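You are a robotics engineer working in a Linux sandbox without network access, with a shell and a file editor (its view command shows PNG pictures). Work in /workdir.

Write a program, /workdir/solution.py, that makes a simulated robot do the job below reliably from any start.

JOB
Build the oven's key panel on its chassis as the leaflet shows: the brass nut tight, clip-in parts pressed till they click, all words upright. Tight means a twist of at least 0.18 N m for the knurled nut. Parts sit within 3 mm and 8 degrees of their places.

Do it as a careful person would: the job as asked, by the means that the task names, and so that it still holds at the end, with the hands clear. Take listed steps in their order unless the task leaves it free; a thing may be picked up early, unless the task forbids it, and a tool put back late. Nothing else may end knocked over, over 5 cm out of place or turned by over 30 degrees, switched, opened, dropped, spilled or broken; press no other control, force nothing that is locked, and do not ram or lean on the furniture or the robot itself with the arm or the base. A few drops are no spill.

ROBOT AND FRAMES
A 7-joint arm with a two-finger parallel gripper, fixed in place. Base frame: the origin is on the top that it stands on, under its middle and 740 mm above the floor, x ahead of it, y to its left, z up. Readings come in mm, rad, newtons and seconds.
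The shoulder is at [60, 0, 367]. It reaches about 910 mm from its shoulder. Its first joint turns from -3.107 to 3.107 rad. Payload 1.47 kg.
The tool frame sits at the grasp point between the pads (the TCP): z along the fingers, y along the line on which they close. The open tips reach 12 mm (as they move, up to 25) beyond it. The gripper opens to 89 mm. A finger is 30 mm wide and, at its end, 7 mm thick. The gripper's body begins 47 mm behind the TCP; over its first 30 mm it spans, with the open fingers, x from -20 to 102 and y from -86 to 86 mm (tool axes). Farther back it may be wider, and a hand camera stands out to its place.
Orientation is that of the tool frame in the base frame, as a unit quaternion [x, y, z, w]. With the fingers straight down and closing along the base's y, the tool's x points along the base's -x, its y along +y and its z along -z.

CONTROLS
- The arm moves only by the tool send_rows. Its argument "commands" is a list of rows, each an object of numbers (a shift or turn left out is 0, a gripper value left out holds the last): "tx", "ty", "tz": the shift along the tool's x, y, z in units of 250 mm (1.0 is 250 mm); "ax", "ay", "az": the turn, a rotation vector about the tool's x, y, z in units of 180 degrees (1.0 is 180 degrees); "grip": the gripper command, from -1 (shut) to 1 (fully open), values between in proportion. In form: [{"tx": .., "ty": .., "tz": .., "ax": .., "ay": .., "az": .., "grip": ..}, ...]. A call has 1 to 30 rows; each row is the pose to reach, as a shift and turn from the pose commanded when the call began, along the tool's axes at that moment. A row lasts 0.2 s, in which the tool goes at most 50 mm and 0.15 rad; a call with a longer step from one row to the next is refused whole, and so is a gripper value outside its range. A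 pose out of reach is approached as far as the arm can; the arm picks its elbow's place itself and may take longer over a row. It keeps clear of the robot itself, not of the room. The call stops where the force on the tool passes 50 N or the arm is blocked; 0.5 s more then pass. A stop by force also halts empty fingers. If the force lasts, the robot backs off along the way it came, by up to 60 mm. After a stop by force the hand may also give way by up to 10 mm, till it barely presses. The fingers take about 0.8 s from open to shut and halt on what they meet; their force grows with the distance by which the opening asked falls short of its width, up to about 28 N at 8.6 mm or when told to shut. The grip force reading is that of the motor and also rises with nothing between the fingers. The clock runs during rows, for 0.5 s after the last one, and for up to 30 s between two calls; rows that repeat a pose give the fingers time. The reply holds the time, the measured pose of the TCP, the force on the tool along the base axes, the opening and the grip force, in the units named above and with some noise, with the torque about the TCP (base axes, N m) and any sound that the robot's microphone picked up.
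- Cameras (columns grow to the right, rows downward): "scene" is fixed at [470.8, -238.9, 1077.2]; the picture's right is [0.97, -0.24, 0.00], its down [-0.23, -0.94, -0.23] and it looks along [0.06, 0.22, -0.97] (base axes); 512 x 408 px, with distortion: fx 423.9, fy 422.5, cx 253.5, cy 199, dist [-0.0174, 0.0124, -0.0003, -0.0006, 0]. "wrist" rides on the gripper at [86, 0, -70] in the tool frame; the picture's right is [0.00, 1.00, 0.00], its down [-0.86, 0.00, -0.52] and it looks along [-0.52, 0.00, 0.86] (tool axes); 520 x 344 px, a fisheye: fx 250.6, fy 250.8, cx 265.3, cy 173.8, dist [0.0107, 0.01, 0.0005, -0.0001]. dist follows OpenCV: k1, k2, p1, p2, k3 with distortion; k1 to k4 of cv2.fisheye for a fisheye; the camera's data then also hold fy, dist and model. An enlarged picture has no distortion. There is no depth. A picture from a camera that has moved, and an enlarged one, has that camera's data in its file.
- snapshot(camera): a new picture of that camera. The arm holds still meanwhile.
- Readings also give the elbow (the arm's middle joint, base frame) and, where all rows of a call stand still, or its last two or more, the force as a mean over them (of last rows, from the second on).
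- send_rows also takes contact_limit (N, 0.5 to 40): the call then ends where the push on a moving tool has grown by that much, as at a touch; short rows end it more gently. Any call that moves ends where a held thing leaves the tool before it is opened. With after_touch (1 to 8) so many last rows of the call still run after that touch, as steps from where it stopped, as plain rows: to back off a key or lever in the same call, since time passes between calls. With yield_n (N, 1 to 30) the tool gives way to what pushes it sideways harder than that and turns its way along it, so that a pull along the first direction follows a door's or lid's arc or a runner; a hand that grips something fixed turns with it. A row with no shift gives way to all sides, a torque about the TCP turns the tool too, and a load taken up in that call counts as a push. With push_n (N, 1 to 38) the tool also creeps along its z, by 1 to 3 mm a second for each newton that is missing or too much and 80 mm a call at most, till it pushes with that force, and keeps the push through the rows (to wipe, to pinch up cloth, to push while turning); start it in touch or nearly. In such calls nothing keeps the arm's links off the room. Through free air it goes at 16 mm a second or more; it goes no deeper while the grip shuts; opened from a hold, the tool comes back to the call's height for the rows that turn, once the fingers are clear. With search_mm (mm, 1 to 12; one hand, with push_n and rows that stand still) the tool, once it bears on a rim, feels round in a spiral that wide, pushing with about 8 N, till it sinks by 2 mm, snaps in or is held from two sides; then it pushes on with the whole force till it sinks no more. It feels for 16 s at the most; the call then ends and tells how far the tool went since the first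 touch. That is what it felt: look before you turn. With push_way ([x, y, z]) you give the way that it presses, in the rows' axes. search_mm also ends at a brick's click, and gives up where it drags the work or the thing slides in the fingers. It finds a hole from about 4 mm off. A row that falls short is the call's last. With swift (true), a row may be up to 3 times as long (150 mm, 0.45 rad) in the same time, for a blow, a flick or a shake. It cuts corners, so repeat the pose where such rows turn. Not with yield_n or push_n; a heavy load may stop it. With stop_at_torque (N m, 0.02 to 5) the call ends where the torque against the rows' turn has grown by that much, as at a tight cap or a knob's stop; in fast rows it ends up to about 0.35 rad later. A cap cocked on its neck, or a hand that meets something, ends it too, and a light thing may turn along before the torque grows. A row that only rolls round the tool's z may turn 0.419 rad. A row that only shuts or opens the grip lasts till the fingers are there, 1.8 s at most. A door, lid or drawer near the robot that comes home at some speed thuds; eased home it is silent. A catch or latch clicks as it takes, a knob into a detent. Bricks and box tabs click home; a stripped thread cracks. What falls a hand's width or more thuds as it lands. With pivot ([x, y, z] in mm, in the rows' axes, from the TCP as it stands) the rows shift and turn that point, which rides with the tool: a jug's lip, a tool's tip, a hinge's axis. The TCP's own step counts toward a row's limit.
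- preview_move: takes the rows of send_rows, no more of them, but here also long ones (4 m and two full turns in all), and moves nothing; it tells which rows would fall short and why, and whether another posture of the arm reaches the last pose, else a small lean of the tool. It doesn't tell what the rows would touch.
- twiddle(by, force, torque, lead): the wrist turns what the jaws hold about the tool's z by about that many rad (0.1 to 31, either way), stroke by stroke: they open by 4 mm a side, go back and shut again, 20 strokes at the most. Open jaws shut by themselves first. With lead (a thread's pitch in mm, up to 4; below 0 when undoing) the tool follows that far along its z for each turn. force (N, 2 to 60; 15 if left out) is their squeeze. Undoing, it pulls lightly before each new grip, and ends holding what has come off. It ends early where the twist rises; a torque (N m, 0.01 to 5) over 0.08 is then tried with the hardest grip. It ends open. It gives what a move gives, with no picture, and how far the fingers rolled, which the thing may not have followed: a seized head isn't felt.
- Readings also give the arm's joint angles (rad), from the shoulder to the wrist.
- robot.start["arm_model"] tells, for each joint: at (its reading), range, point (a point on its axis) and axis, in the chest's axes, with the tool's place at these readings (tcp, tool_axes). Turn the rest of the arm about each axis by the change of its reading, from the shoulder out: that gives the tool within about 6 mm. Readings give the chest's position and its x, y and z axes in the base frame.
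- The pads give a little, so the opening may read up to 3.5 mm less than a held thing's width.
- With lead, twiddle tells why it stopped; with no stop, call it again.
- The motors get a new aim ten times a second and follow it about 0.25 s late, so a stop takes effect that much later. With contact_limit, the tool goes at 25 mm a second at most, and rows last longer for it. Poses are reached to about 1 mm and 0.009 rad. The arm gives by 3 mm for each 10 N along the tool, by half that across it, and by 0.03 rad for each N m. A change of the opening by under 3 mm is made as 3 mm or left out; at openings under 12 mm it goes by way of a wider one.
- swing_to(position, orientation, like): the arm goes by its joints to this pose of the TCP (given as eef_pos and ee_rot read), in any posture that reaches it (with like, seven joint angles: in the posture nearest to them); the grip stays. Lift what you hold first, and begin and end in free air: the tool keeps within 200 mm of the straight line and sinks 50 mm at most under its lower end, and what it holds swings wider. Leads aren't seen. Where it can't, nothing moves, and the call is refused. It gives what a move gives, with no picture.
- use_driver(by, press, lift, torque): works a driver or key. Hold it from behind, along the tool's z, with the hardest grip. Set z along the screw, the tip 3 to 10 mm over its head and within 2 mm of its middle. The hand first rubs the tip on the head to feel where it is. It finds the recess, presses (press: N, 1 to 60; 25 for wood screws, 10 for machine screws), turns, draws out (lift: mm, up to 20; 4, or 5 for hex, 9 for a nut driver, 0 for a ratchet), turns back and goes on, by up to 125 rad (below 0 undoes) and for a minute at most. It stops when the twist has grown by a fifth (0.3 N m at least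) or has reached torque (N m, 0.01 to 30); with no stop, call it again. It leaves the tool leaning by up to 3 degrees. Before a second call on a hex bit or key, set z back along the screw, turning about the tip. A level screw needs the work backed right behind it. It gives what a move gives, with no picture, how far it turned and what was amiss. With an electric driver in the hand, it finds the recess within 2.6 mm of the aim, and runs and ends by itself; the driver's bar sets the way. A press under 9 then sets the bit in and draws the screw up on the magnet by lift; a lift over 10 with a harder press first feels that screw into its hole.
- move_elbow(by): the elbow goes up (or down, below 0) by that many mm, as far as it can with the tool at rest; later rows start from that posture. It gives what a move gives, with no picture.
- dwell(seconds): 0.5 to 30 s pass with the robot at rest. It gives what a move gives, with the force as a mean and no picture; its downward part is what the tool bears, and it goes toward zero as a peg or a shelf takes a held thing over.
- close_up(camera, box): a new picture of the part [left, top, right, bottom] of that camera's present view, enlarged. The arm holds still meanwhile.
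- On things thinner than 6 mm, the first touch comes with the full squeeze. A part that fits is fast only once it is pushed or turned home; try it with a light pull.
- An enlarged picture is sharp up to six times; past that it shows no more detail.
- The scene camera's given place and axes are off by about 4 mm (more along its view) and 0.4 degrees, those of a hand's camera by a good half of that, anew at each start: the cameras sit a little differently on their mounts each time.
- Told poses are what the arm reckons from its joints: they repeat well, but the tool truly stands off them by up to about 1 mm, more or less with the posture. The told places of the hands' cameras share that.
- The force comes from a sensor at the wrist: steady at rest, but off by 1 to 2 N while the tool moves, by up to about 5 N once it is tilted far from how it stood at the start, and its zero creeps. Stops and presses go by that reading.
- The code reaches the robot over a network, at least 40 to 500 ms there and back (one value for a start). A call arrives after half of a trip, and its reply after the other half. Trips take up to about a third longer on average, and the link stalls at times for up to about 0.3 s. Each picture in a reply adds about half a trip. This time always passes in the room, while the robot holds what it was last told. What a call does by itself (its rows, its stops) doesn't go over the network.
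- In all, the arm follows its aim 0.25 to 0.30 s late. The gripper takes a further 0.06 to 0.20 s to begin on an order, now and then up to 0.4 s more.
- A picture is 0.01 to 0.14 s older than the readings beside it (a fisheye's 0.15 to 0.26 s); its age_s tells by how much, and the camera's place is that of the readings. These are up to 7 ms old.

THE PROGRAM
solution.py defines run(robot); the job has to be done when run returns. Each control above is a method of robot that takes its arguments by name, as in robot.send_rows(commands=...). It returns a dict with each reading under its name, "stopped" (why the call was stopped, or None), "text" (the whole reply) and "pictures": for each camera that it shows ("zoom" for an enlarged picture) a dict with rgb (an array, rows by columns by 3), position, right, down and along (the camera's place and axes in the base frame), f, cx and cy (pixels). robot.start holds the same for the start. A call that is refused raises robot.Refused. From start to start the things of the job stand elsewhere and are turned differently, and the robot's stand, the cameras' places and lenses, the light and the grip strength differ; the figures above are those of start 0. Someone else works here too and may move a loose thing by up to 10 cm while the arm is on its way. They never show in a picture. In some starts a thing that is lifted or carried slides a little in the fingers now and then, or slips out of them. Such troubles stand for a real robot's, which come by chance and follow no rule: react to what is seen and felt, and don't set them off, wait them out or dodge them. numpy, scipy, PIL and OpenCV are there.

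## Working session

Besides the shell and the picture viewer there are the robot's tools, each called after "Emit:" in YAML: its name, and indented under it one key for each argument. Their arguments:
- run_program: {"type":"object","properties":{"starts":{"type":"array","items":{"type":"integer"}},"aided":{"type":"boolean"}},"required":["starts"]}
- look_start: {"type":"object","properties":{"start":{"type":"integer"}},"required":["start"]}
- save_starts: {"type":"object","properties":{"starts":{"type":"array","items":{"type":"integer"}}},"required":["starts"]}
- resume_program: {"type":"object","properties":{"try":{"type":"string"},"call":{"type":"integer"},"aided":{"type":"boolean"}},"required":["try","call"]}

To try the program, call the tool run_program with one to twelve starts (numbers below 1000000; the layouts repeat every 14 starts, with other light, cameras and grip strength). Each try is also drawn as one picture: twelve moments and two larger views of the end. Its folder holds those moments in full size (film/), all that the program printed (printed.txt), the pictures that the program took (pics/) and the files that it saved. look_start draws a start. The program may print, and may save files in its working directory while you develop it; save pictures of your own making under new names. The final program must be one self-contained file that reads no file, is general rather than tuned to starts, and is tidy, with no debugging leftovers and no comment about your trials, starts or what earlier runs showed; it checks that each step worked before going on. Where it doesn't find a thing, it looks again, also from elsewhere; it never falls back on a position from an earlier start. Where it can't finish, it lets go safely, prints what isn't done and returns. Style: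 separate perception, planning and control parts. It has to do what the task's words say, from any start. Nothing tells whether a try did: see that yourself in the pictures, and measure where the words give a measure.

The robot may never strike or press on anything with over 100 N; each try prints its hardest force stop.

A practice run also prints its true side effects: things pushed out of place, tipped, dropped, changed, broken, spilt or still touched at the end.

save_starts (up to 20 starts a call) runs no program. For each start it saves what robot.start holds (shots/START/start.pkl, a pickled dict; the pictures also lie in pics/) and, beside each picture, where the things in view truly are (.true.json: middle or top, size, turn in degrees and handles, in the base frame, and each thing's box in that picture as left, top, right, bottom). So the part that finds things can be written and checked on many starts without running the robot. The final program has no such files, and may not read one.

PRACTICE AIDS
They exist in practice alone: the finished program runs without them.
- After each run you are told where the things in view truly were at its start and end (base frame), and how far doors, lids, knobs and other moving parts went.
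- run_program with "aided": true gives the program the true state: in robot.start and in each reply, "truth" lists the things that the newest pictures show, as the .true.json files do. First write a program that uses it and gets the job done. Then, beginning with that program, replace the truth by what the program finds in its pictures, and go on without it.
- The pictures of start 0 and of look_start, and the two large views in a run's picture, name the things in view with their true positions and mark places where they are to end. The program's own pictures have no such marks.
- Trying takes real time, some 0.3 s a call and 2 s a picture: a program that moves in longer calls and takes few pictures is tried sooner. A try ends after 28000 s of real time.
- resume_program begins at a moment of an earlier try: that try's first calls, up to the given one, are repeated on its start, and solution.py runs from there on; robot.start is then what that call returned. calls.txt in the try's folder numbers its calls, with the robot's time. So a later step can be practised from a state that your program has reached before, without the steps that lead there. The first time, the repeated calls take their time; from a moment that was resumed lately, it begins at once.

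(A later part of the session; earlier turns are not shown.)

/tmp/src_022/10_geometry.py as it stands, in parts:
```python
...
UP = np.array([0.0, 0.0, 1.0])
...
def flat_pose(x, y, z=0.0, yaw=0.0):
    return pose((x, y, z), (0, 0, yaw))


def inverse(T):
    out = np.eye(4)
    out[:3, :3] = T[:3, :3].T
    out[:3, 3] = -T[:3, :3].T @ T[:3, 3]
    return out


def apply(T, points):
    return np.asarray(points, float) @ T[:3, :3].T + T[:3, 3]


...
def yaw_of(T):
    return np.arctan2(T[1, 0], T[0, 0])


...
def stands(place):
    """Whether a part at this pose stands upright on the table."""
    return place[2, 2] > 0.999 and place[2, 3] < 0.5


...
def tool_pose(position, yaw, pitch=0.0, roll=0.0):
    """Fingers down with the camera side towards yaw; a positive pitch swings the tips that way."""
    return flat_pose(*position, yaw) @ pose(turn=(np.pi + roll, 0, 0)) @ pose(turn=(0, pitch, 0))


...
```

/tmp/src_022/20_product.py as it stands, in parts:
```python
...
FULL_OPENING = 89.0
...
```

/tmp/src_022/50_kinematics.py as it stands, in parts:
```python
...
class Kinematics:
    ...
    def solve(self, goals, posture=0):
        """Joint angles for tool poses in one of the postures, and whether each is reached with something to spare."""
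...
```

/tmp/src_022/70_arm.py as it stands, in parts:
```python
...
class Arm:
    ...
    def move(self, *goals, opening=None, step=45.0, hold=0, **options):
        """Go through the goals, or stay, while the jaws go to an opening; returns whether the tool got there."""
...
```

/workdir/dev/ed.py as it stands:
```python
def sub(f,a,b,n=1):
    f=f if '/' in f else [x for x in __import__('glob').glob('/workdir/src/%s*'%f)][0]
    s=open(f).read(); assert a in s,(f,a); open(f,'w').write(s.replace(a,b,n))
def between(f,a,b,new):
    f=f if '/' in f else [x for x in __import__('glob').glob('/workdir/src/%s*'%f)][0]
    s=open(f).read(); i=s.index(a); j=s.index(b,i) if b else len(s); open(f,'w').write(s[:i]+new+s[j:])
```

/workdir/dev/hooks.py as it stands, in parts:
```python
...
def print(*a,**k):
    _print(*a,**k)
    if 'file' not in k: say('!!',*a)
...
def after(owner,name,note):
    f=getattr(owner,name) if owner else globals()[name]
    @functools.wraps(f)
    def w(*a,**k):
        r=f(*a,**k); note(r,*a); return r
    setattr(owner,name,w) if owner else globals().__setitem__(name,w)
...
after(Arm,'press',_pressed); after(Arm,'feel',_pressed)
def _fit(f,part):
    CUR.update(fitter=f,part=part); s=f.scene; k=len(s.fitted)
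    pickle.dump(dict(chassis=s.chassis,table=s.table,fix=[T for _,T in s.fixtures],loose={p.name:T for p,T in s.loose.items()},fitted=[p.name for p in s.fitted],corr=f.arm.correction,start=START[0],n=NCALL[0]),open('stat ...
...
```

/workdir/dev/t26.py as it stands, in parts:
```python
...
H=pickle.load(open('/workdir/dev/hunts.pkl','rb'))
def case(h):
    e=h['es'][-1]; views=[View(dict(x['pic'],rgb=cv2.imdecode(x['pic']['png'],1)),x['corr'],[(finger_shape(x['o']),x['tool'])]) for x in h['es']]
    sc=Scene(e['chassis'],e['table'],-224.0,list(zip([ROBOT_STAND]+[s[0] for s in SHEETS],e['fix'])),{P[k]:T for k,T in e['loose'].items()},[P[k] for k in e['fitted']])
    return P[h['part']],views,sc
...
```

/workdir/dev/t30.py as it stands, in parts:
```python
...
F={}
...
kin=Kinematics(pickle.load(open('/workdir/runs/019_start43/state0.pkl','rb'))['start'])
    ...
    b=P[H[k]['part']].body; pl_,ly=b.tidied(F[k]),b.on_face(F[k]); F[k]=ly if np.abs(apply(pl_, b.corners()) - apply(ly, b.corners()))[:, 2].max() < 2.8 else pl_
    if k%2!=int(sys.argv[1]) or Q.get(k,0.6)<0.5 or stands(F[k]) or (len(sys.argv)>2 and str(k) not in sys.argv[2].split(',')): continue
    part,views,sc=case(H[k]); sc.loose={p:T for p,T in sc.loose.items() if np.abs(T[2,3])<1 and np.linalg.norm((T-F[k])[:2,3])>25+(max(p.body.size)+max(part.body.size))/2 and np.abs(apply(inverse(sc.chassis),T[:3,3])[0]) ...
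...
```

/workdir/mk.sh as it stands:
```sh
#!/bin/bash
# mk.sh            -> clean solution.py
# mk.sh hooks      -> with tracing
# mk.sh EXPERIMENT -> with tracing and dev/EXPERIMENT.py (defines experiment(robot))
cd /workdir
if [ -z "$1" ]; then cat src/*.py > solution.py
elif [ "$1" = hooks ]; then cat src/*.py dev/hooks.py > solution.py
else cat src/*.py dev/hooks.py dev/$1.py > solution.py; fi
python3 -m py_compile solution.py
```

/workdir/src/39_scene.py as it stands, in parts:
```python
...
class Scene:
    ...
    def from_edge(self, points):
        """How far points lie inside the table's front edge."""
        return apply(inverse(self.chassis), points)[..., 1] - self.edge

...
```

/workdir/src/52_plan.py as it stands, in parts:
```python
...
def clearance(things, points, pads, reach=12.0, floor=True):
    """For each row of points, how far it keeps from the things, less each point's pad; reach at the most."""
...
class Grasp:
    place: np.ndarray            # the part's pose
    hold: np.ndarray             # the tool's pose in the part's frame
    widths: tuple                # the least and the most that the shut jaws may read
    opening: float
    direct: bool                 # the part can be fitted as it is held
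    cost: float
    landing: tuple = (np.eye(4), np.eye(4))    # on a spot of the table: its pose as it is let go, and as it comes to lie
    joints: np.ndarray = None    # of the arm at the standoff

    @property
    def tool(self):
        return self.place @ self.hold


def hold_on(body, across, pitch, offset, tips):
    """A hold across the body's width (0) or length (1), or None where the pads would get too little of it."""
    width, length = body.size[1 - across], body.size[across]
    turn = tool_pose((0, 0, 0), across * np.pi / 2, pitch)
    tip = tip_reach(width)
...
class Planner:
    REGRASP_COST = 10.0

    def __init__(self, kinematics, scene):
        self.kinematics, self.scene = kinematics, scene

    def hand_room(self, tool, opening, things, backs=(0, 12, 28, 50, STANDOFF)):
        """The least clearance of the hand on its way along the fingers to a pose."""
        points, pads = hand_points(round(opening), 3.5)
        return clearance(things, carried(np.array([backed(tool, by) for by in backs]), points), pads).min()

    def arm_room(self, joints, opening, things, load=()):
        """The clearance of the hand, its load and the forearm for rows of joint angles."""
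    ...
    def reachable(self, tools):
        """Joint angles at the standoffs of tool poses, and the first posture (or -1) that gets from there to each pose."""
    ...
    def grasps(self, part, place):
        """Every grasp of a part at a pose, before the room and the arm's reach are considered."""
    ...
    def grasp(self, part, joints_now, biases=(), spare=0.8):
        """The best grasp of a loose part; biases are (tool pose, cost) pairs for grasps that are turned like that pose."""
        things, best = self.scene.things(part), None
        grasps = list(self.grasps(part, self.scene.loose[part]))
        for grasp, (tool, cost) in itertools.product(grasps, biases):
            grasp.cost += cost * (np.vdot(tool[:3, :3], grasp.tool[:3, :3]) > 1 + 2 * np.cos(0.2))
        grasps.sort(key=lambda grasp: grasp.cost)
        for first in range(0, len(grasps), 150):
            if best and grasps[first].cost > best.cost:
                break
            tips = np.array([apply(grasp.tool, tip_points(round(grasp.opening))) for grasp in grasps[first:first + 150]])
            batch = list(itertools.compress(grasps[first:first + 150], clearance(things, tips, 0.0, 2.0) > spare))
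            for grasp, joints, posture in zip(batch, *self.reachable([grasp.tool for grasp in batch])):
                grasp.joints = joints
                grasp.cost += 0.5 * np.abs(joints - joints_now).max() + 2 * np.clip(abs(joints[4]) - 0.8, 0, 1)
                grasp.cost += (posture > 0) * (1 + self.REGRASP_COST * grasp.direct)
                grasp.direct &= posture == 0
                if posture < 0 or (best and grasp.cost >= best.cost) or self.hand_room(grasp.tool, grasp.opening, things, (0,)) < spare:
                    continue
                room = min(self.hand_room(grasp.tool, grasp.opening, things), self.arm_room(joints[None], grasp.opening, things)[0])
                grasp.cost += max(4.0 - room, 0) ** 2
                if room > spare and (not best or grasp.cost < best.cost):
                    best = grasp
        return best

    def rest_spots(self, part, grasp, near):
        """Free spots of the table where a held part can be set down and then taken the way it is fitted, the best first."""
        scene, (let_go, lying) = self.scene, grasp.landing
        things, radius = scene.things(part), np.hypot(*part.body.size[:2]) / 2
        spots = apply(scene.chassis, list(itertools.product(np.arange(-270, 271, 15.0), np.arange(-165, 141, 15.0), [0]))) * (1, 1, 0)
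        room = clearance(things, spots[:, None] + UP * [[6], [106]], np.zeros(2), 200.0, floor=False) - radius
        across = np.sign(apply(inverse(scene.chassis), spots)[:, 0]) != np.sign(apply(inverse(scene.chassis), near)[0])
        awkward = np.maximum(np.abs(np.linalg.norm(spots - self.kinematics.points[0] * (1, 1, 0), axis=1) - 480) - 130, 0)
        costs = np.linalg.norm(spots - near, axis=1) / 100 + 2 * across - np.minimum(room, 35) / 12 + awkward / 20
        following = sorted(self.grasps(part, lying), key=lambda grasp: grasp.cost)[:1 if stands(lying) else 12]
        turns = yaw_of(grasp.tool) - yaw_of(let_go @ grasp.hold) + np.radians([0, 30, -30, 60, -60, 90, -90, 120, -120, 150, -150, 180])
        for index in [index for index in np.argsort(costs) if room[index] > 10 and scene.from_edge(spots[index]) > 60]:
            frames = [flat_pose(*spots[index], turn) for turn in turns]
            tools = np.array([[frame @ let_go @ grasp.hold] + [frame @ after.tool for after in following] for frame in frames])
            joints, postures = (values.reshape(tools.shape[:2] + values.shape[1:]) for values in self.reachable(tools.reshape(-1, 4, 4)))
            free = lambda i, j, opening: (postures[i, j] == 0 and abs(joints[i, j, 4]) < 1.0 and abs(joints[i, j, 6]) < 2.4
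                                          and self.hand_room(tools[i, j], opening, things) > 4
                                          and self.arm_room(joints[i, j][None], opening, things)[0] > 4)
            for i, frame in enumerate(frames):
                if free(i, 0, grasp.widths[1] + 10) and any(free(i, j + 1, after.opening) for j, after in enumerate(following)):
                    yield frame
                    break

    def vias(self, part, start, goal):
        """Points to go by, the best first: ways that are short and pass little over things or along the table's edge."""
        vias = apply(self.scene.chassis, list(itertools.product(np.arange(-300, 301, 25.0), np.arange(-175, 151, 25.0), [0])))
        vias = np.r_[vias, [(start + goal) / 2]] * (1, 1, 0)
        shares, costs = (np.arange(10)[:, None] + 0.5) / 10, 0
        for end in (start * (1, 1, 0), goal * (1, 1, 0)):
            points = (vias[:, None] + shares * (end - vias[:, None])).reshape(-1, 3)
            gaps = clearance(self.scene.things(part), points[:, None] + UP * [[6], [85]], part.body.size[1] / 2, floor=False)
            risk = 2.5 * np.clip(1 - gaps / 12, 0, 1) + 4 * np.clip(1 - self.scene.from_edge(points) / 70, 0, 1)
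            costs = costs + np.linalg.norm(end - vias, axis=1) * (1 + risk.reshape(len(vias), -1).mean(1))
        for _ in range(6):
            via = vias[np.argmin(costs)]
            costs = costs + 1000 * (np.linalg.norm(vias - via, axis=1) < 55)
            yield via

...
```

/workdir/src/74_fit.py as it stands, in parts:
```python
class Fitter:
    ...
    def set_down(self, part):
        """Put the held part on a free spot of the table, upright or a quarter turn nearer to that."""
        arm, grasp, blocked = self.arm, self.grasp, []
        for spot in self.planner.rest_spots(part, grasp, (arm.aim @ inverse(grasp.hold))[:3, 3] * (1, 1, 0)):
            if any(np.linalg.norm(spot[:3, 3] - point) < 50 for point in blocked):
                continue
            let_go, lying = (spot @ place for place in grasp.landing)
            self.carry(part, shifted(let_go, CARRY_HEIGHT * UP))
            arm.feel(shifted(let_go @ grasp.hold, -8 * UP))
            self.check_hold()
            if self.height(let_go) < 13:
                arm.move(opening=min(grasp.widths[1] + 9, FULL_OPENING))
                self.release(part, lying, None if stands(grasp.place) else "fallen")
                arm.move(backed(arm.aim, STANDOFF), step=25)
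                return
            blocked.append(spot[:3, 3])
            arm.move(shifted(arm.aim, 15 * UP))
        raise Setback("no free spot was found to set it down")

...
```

```bash
cd /workdir && cat > /tmp/q.py <<'E'
import sys
sys.argv=['x','0','none']
exec(open('/workdir/dev/t30.py').read())
np.set_printoptions(precision=2,suppress=True)
k=154; part,views,sc=case(H[k]); sc.loose[part]=F[k]; pl=Planner(kin,sc); j=kin.solve(tool_pose((500,0,250),0))[0][0]
g=pl.grasp(part,j); print(g.tool,g.joints,g.landing, g.landing[0]@g.hold)
things=sc.things(part); 
for t in np.arange(0,6.28,0.52):
    tool=flat_pose(620,-50,0,t)@g.landing[0]@g.hold; J,post=pl.reachable([tool]); print(J[0],post,pl.hand_room(tool,g.widths[1]+10,[]),pl.arm_room(J,g.widths[1]+10,[]))
E
python3 /tmp/q.py
```

```text
[[  0.73   0.67   0.13 775.59]
 [  0.66  -0.74   0.12 194.94]
 [  0.17  -0.    -0.98  30.17]
 [  0.     0.     0.     1.  ]] [ 0.24  1.11  0.    1.02  0.11  0.86 -0.56] [array([[-0.  , -1.  , -0.  ,  0.  ],
       [-0.  ,  0.  , -1.  ,  4.5 ],
       [ 1.  , -0.  , -0.  , 12.75],
       [ 0.  ,  0.  ,  0.  ,  1.  ]]), array([[-0.  , -1.  , -0.  ,  0.  ],
       [-0.  ,  0.  , -1.  ,  4.5 ],
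       [ 1.  , -0.  , -0.  , 12.75],
       [ 0.  ,  0.  ,  0.  ,  1.  ]])] [[ 0.98 -0.    0.17 -3.07]
 [-0.   -1.    0.   -0.  ]
 [ 0.17 -0.   -0.98 30.17]
 [ 0.    0.    0.    1.  ]]
[-0.09  0.53  0.    2.1   0.05  0.34 -0.14] [0] 5.957419994733492 [12.]
[-0.12  0.54  0.    2.05  0.26  0.42 -0.87] [0] 5.957419994733492 [12.]
[-0.15  0.59  0.    1.94  0.31  0.57 -1.45] [0] 5.957419994733492 [12.]
[-0.17  0.65  0.    1.81  0.26  0.73 -1.93] [0] 5.957419994733492 [12.]
[-0.16  0.72  0.    1.67  0.18  0.87 -2.36] [0] 5.957419994733492 [12.]
[-0.12  0.77  0.    1.57  0.09  0.96 -2.78] [0] 5.957419994733492 [12.]
[-0.6   0.93  0.7   1.51 -0.63  1.12 -2.85] [3] 5.957419994733492 [12.]
[-0.04  0.75  0.    1.59 -0.11  0.94  2.67] [0] 5.957419994733492 [12.]
[-0.02  0.7   0.    1.71 -0.2   0.84  2.25] [0] 5.957419994733492 [12.]
[-0.01  0.63  0.    1.85 -0.28  0.69  1.81] [0] 5.957419994733492 [12.]
[-0.03  0.57  0.    1.98 -0.3   0.53  1.31] [0] 5.957419994733492 [12.]
[-0.07  0.54  0.    2.07 -0.22  0.39  0.69] [0] 5.957419994733492 [12.]
[-0.09  0.53  0.    2.1   0.02  0.34 -0.07] [0] 5.957419994733492 [12.]
```

```bash
cd /workdir && python3 - <<'E'
exec(open('dev/ed.py').read())
sub('52','''        following = sorted(self.grasps(part, lying), key=lambda grasp: grasp.cost)[:1 if stands(lying) else 12]
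''','''        following = (after for after in sorted(self.grasps(part, lying), key=lambda after: after.cost)
                     if self.hand_room(after.tool, after.opening, []) > 4)
        following = list(itertools.islice(following, 1 if stands(lying) else 12))
''')
E
export OMP_NUM_THREADS=1; python3 dev/t30.py 0 154 | cut -c1-250;  python3 dev/t30.py 1 155 | cut -c1-250
```

```text
#154 knurled nut z 13 tilt 90 | I c9.6 p0 1.6s NO SPOT
#155 knurled nut z 13 tilt 90 | I c9.5 p0 1.6s NO SPOT
```

```bash
cd /workdir && cat >> /tmp/q.py <<'E'
lying=g.landing[1]
G=[a for a in sorted(pl.grasps(part,lying),key=lambda a:a.cost)]
print(len(G))
G=[a for a in G[:400] if pl.hand_room(a.tool,a.opening,[])>4][:12]
for a in G:
    print(a.cost,np.degrees(np.arcsin(a.tool[2,0])),a.tool[:3,1],pl.hand_room(a.tool,a.opening,[]), np.degrees(np.arcsin((a.landing[0]@a.hold)[2,0])), a.landing[1][2,2])
E
python3 /tmp/q.py | tail -13
```

```text
27042
7.116109503435197 -10.000000000000002 [-1.  0.  0.] 6.672470378402995 61.99999999999997 1.0
7.138406430783418 -14.999999999999998 [-1.  0.  0.] 4.926607134646325 58.00000000000002 1.0
7.422107055454781 -10.000000000000002 [-1.  0.  0.] 7.509261973634111 61.99999999999997 1.0
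7.512830620769352 -10.000000000000002 [-1.  0.  0.] 5.7352637917441385 58.00000000000003 1.0
7.5565248976823725 -14.999999999999998 [-1.  0.  0.] 5.747354748160841 58.00000000000002 1.0
7.62004511188961 -5.000000000000004 [-1.  0.  0.] 8.458050992677116 61.99999999999997 1.0
7.62004511188961 -5.000000000000004 [-1.  0.  0.] 7.510007854520957 61.99999999999997 1.0
7.62004511188961 -5.000000000000004 [-1.  0.  0.] 6.448199539786064 61.99999999999997 1.0
7.733488106784675 -5.000000000000004 [-1.  0.  0.] 9.304518080316544 61.99999999999997 1.0
7.915210479567964 -14.999999999999998 [-1.  0.  0.] 5.229716657955798 62.000000000000036 1.0
7.92083113838939 -10.000000000000002 [-1.  0.  0.] 6.325174023069131 61.99999999999997 1.0
7.92083113838939 -10.000000000000002 [-1.  0.  0.] 5.387967436410278 61.99999999999997 1.0
```

```bash
cd /workdir && cat >> /tmp/q.py <<'E'
print('---'); sc.loose.pop(part)
for t in np.arange(0,6.28,0.52):
    f=flat_pose(620,-50,0,t); tools=[f@g.landing[0]@g.hold]+[f@a.tool for a in G[:2]]; J,post=pl.reachable(tools); print(J[:,4],J[:,6],post,[pl.hand_room(T,19,sc.things()) for T in tools])
print(next(pl.rest_spots(part,g,g.place[:3,3]*(1,1,0)),None))
print([(p.name,T[:2,3]) for p,T in sc.loose.items()])
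E
python3 /tmp/q.py | sed -n '/---/,$p' | cut -c1-300
```

```text
---
[0.05 0.26 0.36] [-0.14  1.19  1.08] [0 0 0] [np.float64(5.9507047026402375), np.float64(6.098666444867174), np.float64(4.363804864931016)]
[0.26 0.17 0.23] [-0.87  0.76  0.7 ] [0 0 0] [np.float64(5.9507047026402375), np.float64(6.098666444867174), np.float64(4.363804864931016)]
[0.31 0.08 0.11] [-1.45  0.35  0.33] [0 0 0] [np.float64(5.9507047026402375), np.float64(6.098666444867174), np.float64(4.363804864931016)]
[ 0.26 -0.01 -0.02] [-1.93 -0.06 -0.06] [0 0 0] [np.float64(5.9507047026402375), np.float64(6.098666444867174), np.float64(4.363804864931016)]
[ 0.18 -0.11 -0.14] [-2.36 -0.47 -0.44] [0 0 0] [np.float64(5.9507047026402375), np.float64(6.098666444867174), np.float64(4.363804864931016)]
[ 0.09 -0.2  -0.27] [-2.78 -0.89 -0.82] [0 0 0] [np.float64(5.9507047026402375), np.float64(6.098666444867174), np.float64(4.363804864931016)]
[-0.63 -0.28 -0.4 ] [-2.85 -1.33 -1.19] [3 0 0] [np.float64(5.9507047026402375), np.float64(6.098666444867174), np.float64(4.363804864931016)]
[-0.11 -0.31 -0.51] [ 2.67 -1.82 -1.62] [0 0 0] [np.float64(5.9507047026402375), np.float64(6.09866644486717), np.float64(4.363804864931012)]
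[-0.2  -0.23 -0.48] [ 2.25 -2.44 -2.2 ] [0 0 0] [np.float64(5.9507047026402375), np.float64(6.098666444867174), np.float64(4.363804864931016)]
[-0.28 -0.86 -1.06] [ 1.81 -2.61 -2.45] [0 3 3] [np.float64(5.9507047026402375), np.float64(6.098666444867174), np.float64(4.363804864931016)]
[-0.3   0.26  0.52] [1.31 2.29 2.05] [0 0 0] [np.float64(5.9507047026402375), np.float64(6.098666444867174), np.float64(4.363804864931016)]
[-0.22  0.31  0.49] [0.69 1.71 1.52] [0 0 0] [np.float64(5.9507047026402375), np.float64(6.098666444867174), np.float64(4.363804864931016)]
[0.02 0.26 0.37] [-0.07  1.23  1.11] [0 0 0] [np.float64(5.9507047026402375), np.float64(6.098666444867174), np.float64(4.363804864931016)]
[[  0.74  -0.67   0.   665.72]
 [  0.67   0.74   0.    43.12]
 [  0.     0.     1.     0.  ]
 [  0.     0.     0.     1.  ]]
[('display cover', array([375.96,  15.79])), ('orange cap', array([773.91,  56.35])), ('key frame', array([220.93,  39.75])), ('yellow cap', array([848.05,   2.71])), ('white cap', array([797.96, 217.88])), ('timer knob', array([681.24, -38.2 ])), ('blue cap', array([773.24,   1.9 ])), ('START key',
```

```bash
cd /workdir && python3 - <<'E'
exec(open('dev/ed.py').read())
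between('52','''    def rest_spots(''','''    def vias(''','''    def rest_spots(self, part, grasp, near):
        """Free spots of the table where a held part can be set down and then taken the way it is fitted, the best first."""
        scene, (let_go, lying) = self.scene, grasp.landing
        things, radius = scene.things(part), np.hypot(*part.body.size[:2]) / 2
        spots = np.array(list(itertools.product(np.arange(-270, 271, 15.0), np.arange(-165, 141, 15.0), [0])))
        across = np.sign(spots[:, 0]) != np.sign(apply(inverse(scene.chassis), near)[0])
        spots = apply(scene.chassis, spots) * (1, 1, 0)
        room = clearance(things, spots[:, None] + UP * [[6], [106]], np.zeros(2), 200.0, floor=False) - radius
        awkward = np.abs(np.linalg.norm(spots[:, :2] - self.kinematics.points[0, :2], axis=1) - 490) - 120
        costs = np.linalg.norm(spots - near, axis=1) / 100 + 2 * across - np.minimum(room, 35) / 12 + np.maximum(awkward, 0) / 20
        following = (after for after in sorted(self.grasps(part, lying), key=lambda after: after.cost)
                     if self.hand_room(after.tool, after.opening, []) > self.EASY_ROOM)
        following = list(itertools.islice(following, 1 if stands(lying) else 12))
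        tools = np.array([let_go @ grasp.hold] + [after.tool for after in following])
        openings = [grasp.parting] + [after.opening for after in following]
        turns = yaw_of(grasp.tool) - yaw_of(tools[0]) + np.pi / 6 * np.array(sorted(range(-5, 7), key=abs))
        for spot in spots[[index for index in np.argsort(costs) if room[index] > 10 and scene.from_edge(spots[index]) > 60]]:
            for frame in (flat_pose(*spot, turn) for turn in turns):
                easy = self.easy(frame @ tools, openings, things)
                if next(easy) and any(easy):
                    yield frame
                    break

    def easy(self, tools, openings, things):
        """For one tool pose after the other, whether it is reached with a straight wrist and with room to spare."""
        for tool, opening, joints, posture in zip(tools, openings, *self.reachable(tools)):
            yield (posture == 0 and abs(joints[4]) < 1.0 and abs(joints[6]) < 2.4
                   and self.hand_room(tool, opening, things) > self.EASY_ROOM
                   and self.arm_room(joints[None], opening, things)[0] > self.EASY_ROOM)

''')
sub('52','''    REGRASP_COST = 10.0
''','''    REGRASP_COST = 10.0
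    EASY_ROOM = 3.5
''')
sub('52','''    @property
    def tool(self):
        return self.place @ self.hold
''','''    @property
    def tool(self):
        return self.place @ self.hold

    @property
    def parting(self):
        """The opening that lets the part go on the table."""
        return min(self.widths[1] + 9, FULL_OPENING)
''')
sub('52','''                if room > spare and (not best or grasp.cost < best.cost):
''','''                lands = grasp.direct or self.hand_room(grasp.landing[0] @ grasp.hold, grasp.parting, [], (0,)) > self.EASY_ROOM
                if room > spare and lands and (not best or grasp.cost < best.cost):
''')
sub('74','arm.move(opening=min(grasp.widths[1] + 9, FULL_OPENING))','arm.move(opening=grasp.parting)')
E
sed -i "s/or Q.get(k,0.6)<0.5/or Q.get(k,H[k]['es'][-1]['hunt']['q'])<0.45/" dev/t30.py
export OMP_NUM_THREADS=1; (timeout 560 python3 dev/t30.py 0 > /tmp/r0.txt 2>&1 &  timeout 560 python3 dev/t30.py 1 > /tmp/r1.txt 2>&1; wait); cat /tmp/r0.txt /tmp/r1.txt | cut -c1-200
```

```text
Traceback (most recent call last):
  File "/workdir/dev/t30.py", line 9, in <module>
    if k%2!=int(sys.argv[1]) or Q.get(k,H[k]['es'][-1]['hunt']['q'])<0.45 or stands(F[k]) or (len(sys.argv)>2 and str(k) not in sys.argv[2].split(',')): continue
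                                        ~~~~~~~~~~~~~~~~~~~~~~^^^^^
KeyError: 'q'
Traceback (most recent call last):
  File "/workdir/dev/t30.py", line 9, in <module>
    if k%2!=int(sys.argv[1]) or Q.get(k,H[k]['es'][-1]['hunt']['q'])<0.45 or stands(F[k]) or (len(sys.argv)>2 and str(k) not in sys.argv[2].split(',')): continue
                                        ~~~~~~~~~~~~~~~~~~~~~~^^^^^
KeyError: 'q'
```

```bash
cd /workdir && sed -i "s/\['hunt'\]\['q'\])<0.45/['hunt'].get('q',0.6))<0.45/" dev/t30.py
export OMP_NUM_THREADS=1; (timeout 560 python3 dev/t30.py 0 > /tmp/r0.txt 2>&1 &  timeout 560 python3 dev/t30.py 1 > /tmp/r1.txt 2>&1; wait); cat /tmp/r0.txt /tmp/r1.txt | cut -c1-200
```

```text
#154 knurled nut z 13 tilt 90 | I c9.6 p0 1.6s spot 8.4s p62 0.3s | D c0.4 p-0 0.1s 0.1s
#172 timer knob z 11 tilt 180 | I c30.1 p-25 4.0s spot 7.7s p62 0.1s | I c5.3 p-25 1.8s spot 0.2s p62 0.1s | D c0.4 p0 0.2s 0.1s
#182 timer knob z 11 tilt 180 | I c30.1 p-25 3.8s spot 16.2s p62 0.1s | I c5.3 p-25 1.9s spot 1.8s p62 0.1s | D c0.5 p0 0.2s 0.1s
#188 knurled nut z 13 tilt 90 | I c7.7 p-10 1.6s spot 0.3s p62 0.1s | D c0.5 p0 0.1s 0.1s
#39 timer knob z 11 tilt 180 | I c30.1 p-25 4.0s spot 23.6s p62 0.3s | I c5.3 p-25 1.9s spot 1.9s p62 0.1s | D c0.4 p0 0.2s 0.1s
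#147 timer knob z 11 tilt 180 | I c30.1 p-25 3.8s spot 12.8s p62 0.1s | I c5.3 p-25 1.9s spot 0.1s p62 0.1s | D c0.4 p0 0.2s 0.1s
#155 knurled nut z 13 tilt 90 | I c9.5 p0 1.6s spot 8.1s p62 0.3s | D c0.4 p-0 0.1s 0.1s
#189 knurled nut z 13 tilt 90 | I c7.7 p-10 1.6s spot 0.2s p62 0.1s | D c0.5 p-0 0.1s 0.1s
```

```bash
cd /workdir && export OMP_NUM_THREADS=1; (timeout 500 python3 dev/t25.py '018_start4*' > /tmp/r0.txt 2>&1 &  timeout 500 python3 dev/t25.py '018_start5*' > /tmp/r1.txt 2>&1; wait); cat /tmp/r0.txt /tmp/r1.txt | cut -c1-220; sed -i 's/^def _fit(f,part):/def _fit(f,part):/' dev/hooks.py; ./mk.sh hooks; python3 -m pyflakes solution.py 2>/dev/null | head
```

```text
start42
start43
   switch board [185. 197.] | I c14.7 p-20 0.7s spot 0.1s p-20 second 9 rows 108mm top 85 q2 0.0 q4 0.1 0.3s | D c0.2 p0 0.1s 12 rows 181mm top 40 q2 0.0 q4 0.0 0.1s
start44
start45
   switch board [161. 120.] | I c21.0 p55 2.1s spot 0.1s p55 second 23 rows 489mm top 60 q2 0.0 q4 0.9 1.9s | D c0.4 p0 0.1s 36 rows 297mm top 40 q2 -0.0 q4 0.0 0.2s
   display board [167. -27.] | I c16.7 p-20 1.2s spot 0.1s p-20 second NO PATH 3.2s | D c1.4 p0 0.1s 30 rows 412mm top 45 q2 -0.0 q4 0.0 0.1s
start46
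   switch board [179. 183.] | I c16.8 p-20 1.3s spot 0.1s p-20 second 20 rows 390mm top 85 q2 -0.0 q4 -0.5 0.7s | D c0.4 p0 0.1s 15 rows 236mm top 45 q2 0.0 q4 -0.0 0.1s
start47
   display board [180. 238.] | I c20.4 p-12 1.8s spot 0.1s p-12 second NO PATH 0.7s | D c0.8 p0 0.1s 17 rows 168mm top 40 q2 -0.0 q4 0.0 0.1s
   right spring [ 156. -138.] | I c12.2 p-20 0.6s spot 0.1s p-20 second 20 rows 392mm top 85 q2 -0.0 q4 -0.1 0.6s | D c0.2 p0 0.1s 9 rows 122mm top 45 q2 -0.0 q4 0.0 0.0s
   OPEN key [157.  40.] | I c17.7 p55 1.7s spot 14.2s p55 second NO PATH 5.6s | D c1.1 p0 0.1s 12 rows 198mm top 50 q2 -0.0 q4 0.0 0.1s
start48
start49
   key frame [175. -45.] | I c15.8 p-12 0.7s spot 0.1s p-12 second 16 rows 298mm top 88 q2 0.3 q4 3.0 1.6s | D c1.5 p0 0.1s 33 rows 192mm top 45 q2 0.0 q4 0.0 0.2s
start50
start51
start53
start54
   beeper [151.  30.] | I c17.3 p55 5.3s spot 11.2s p55 second 25 rows 459mm top 58 q2 0.0 q4 1.1 1.9s | D c0.5 p0 0.1s 22 rows 252mm top 40 q2 0.0 q4 0.0 0.1s
```

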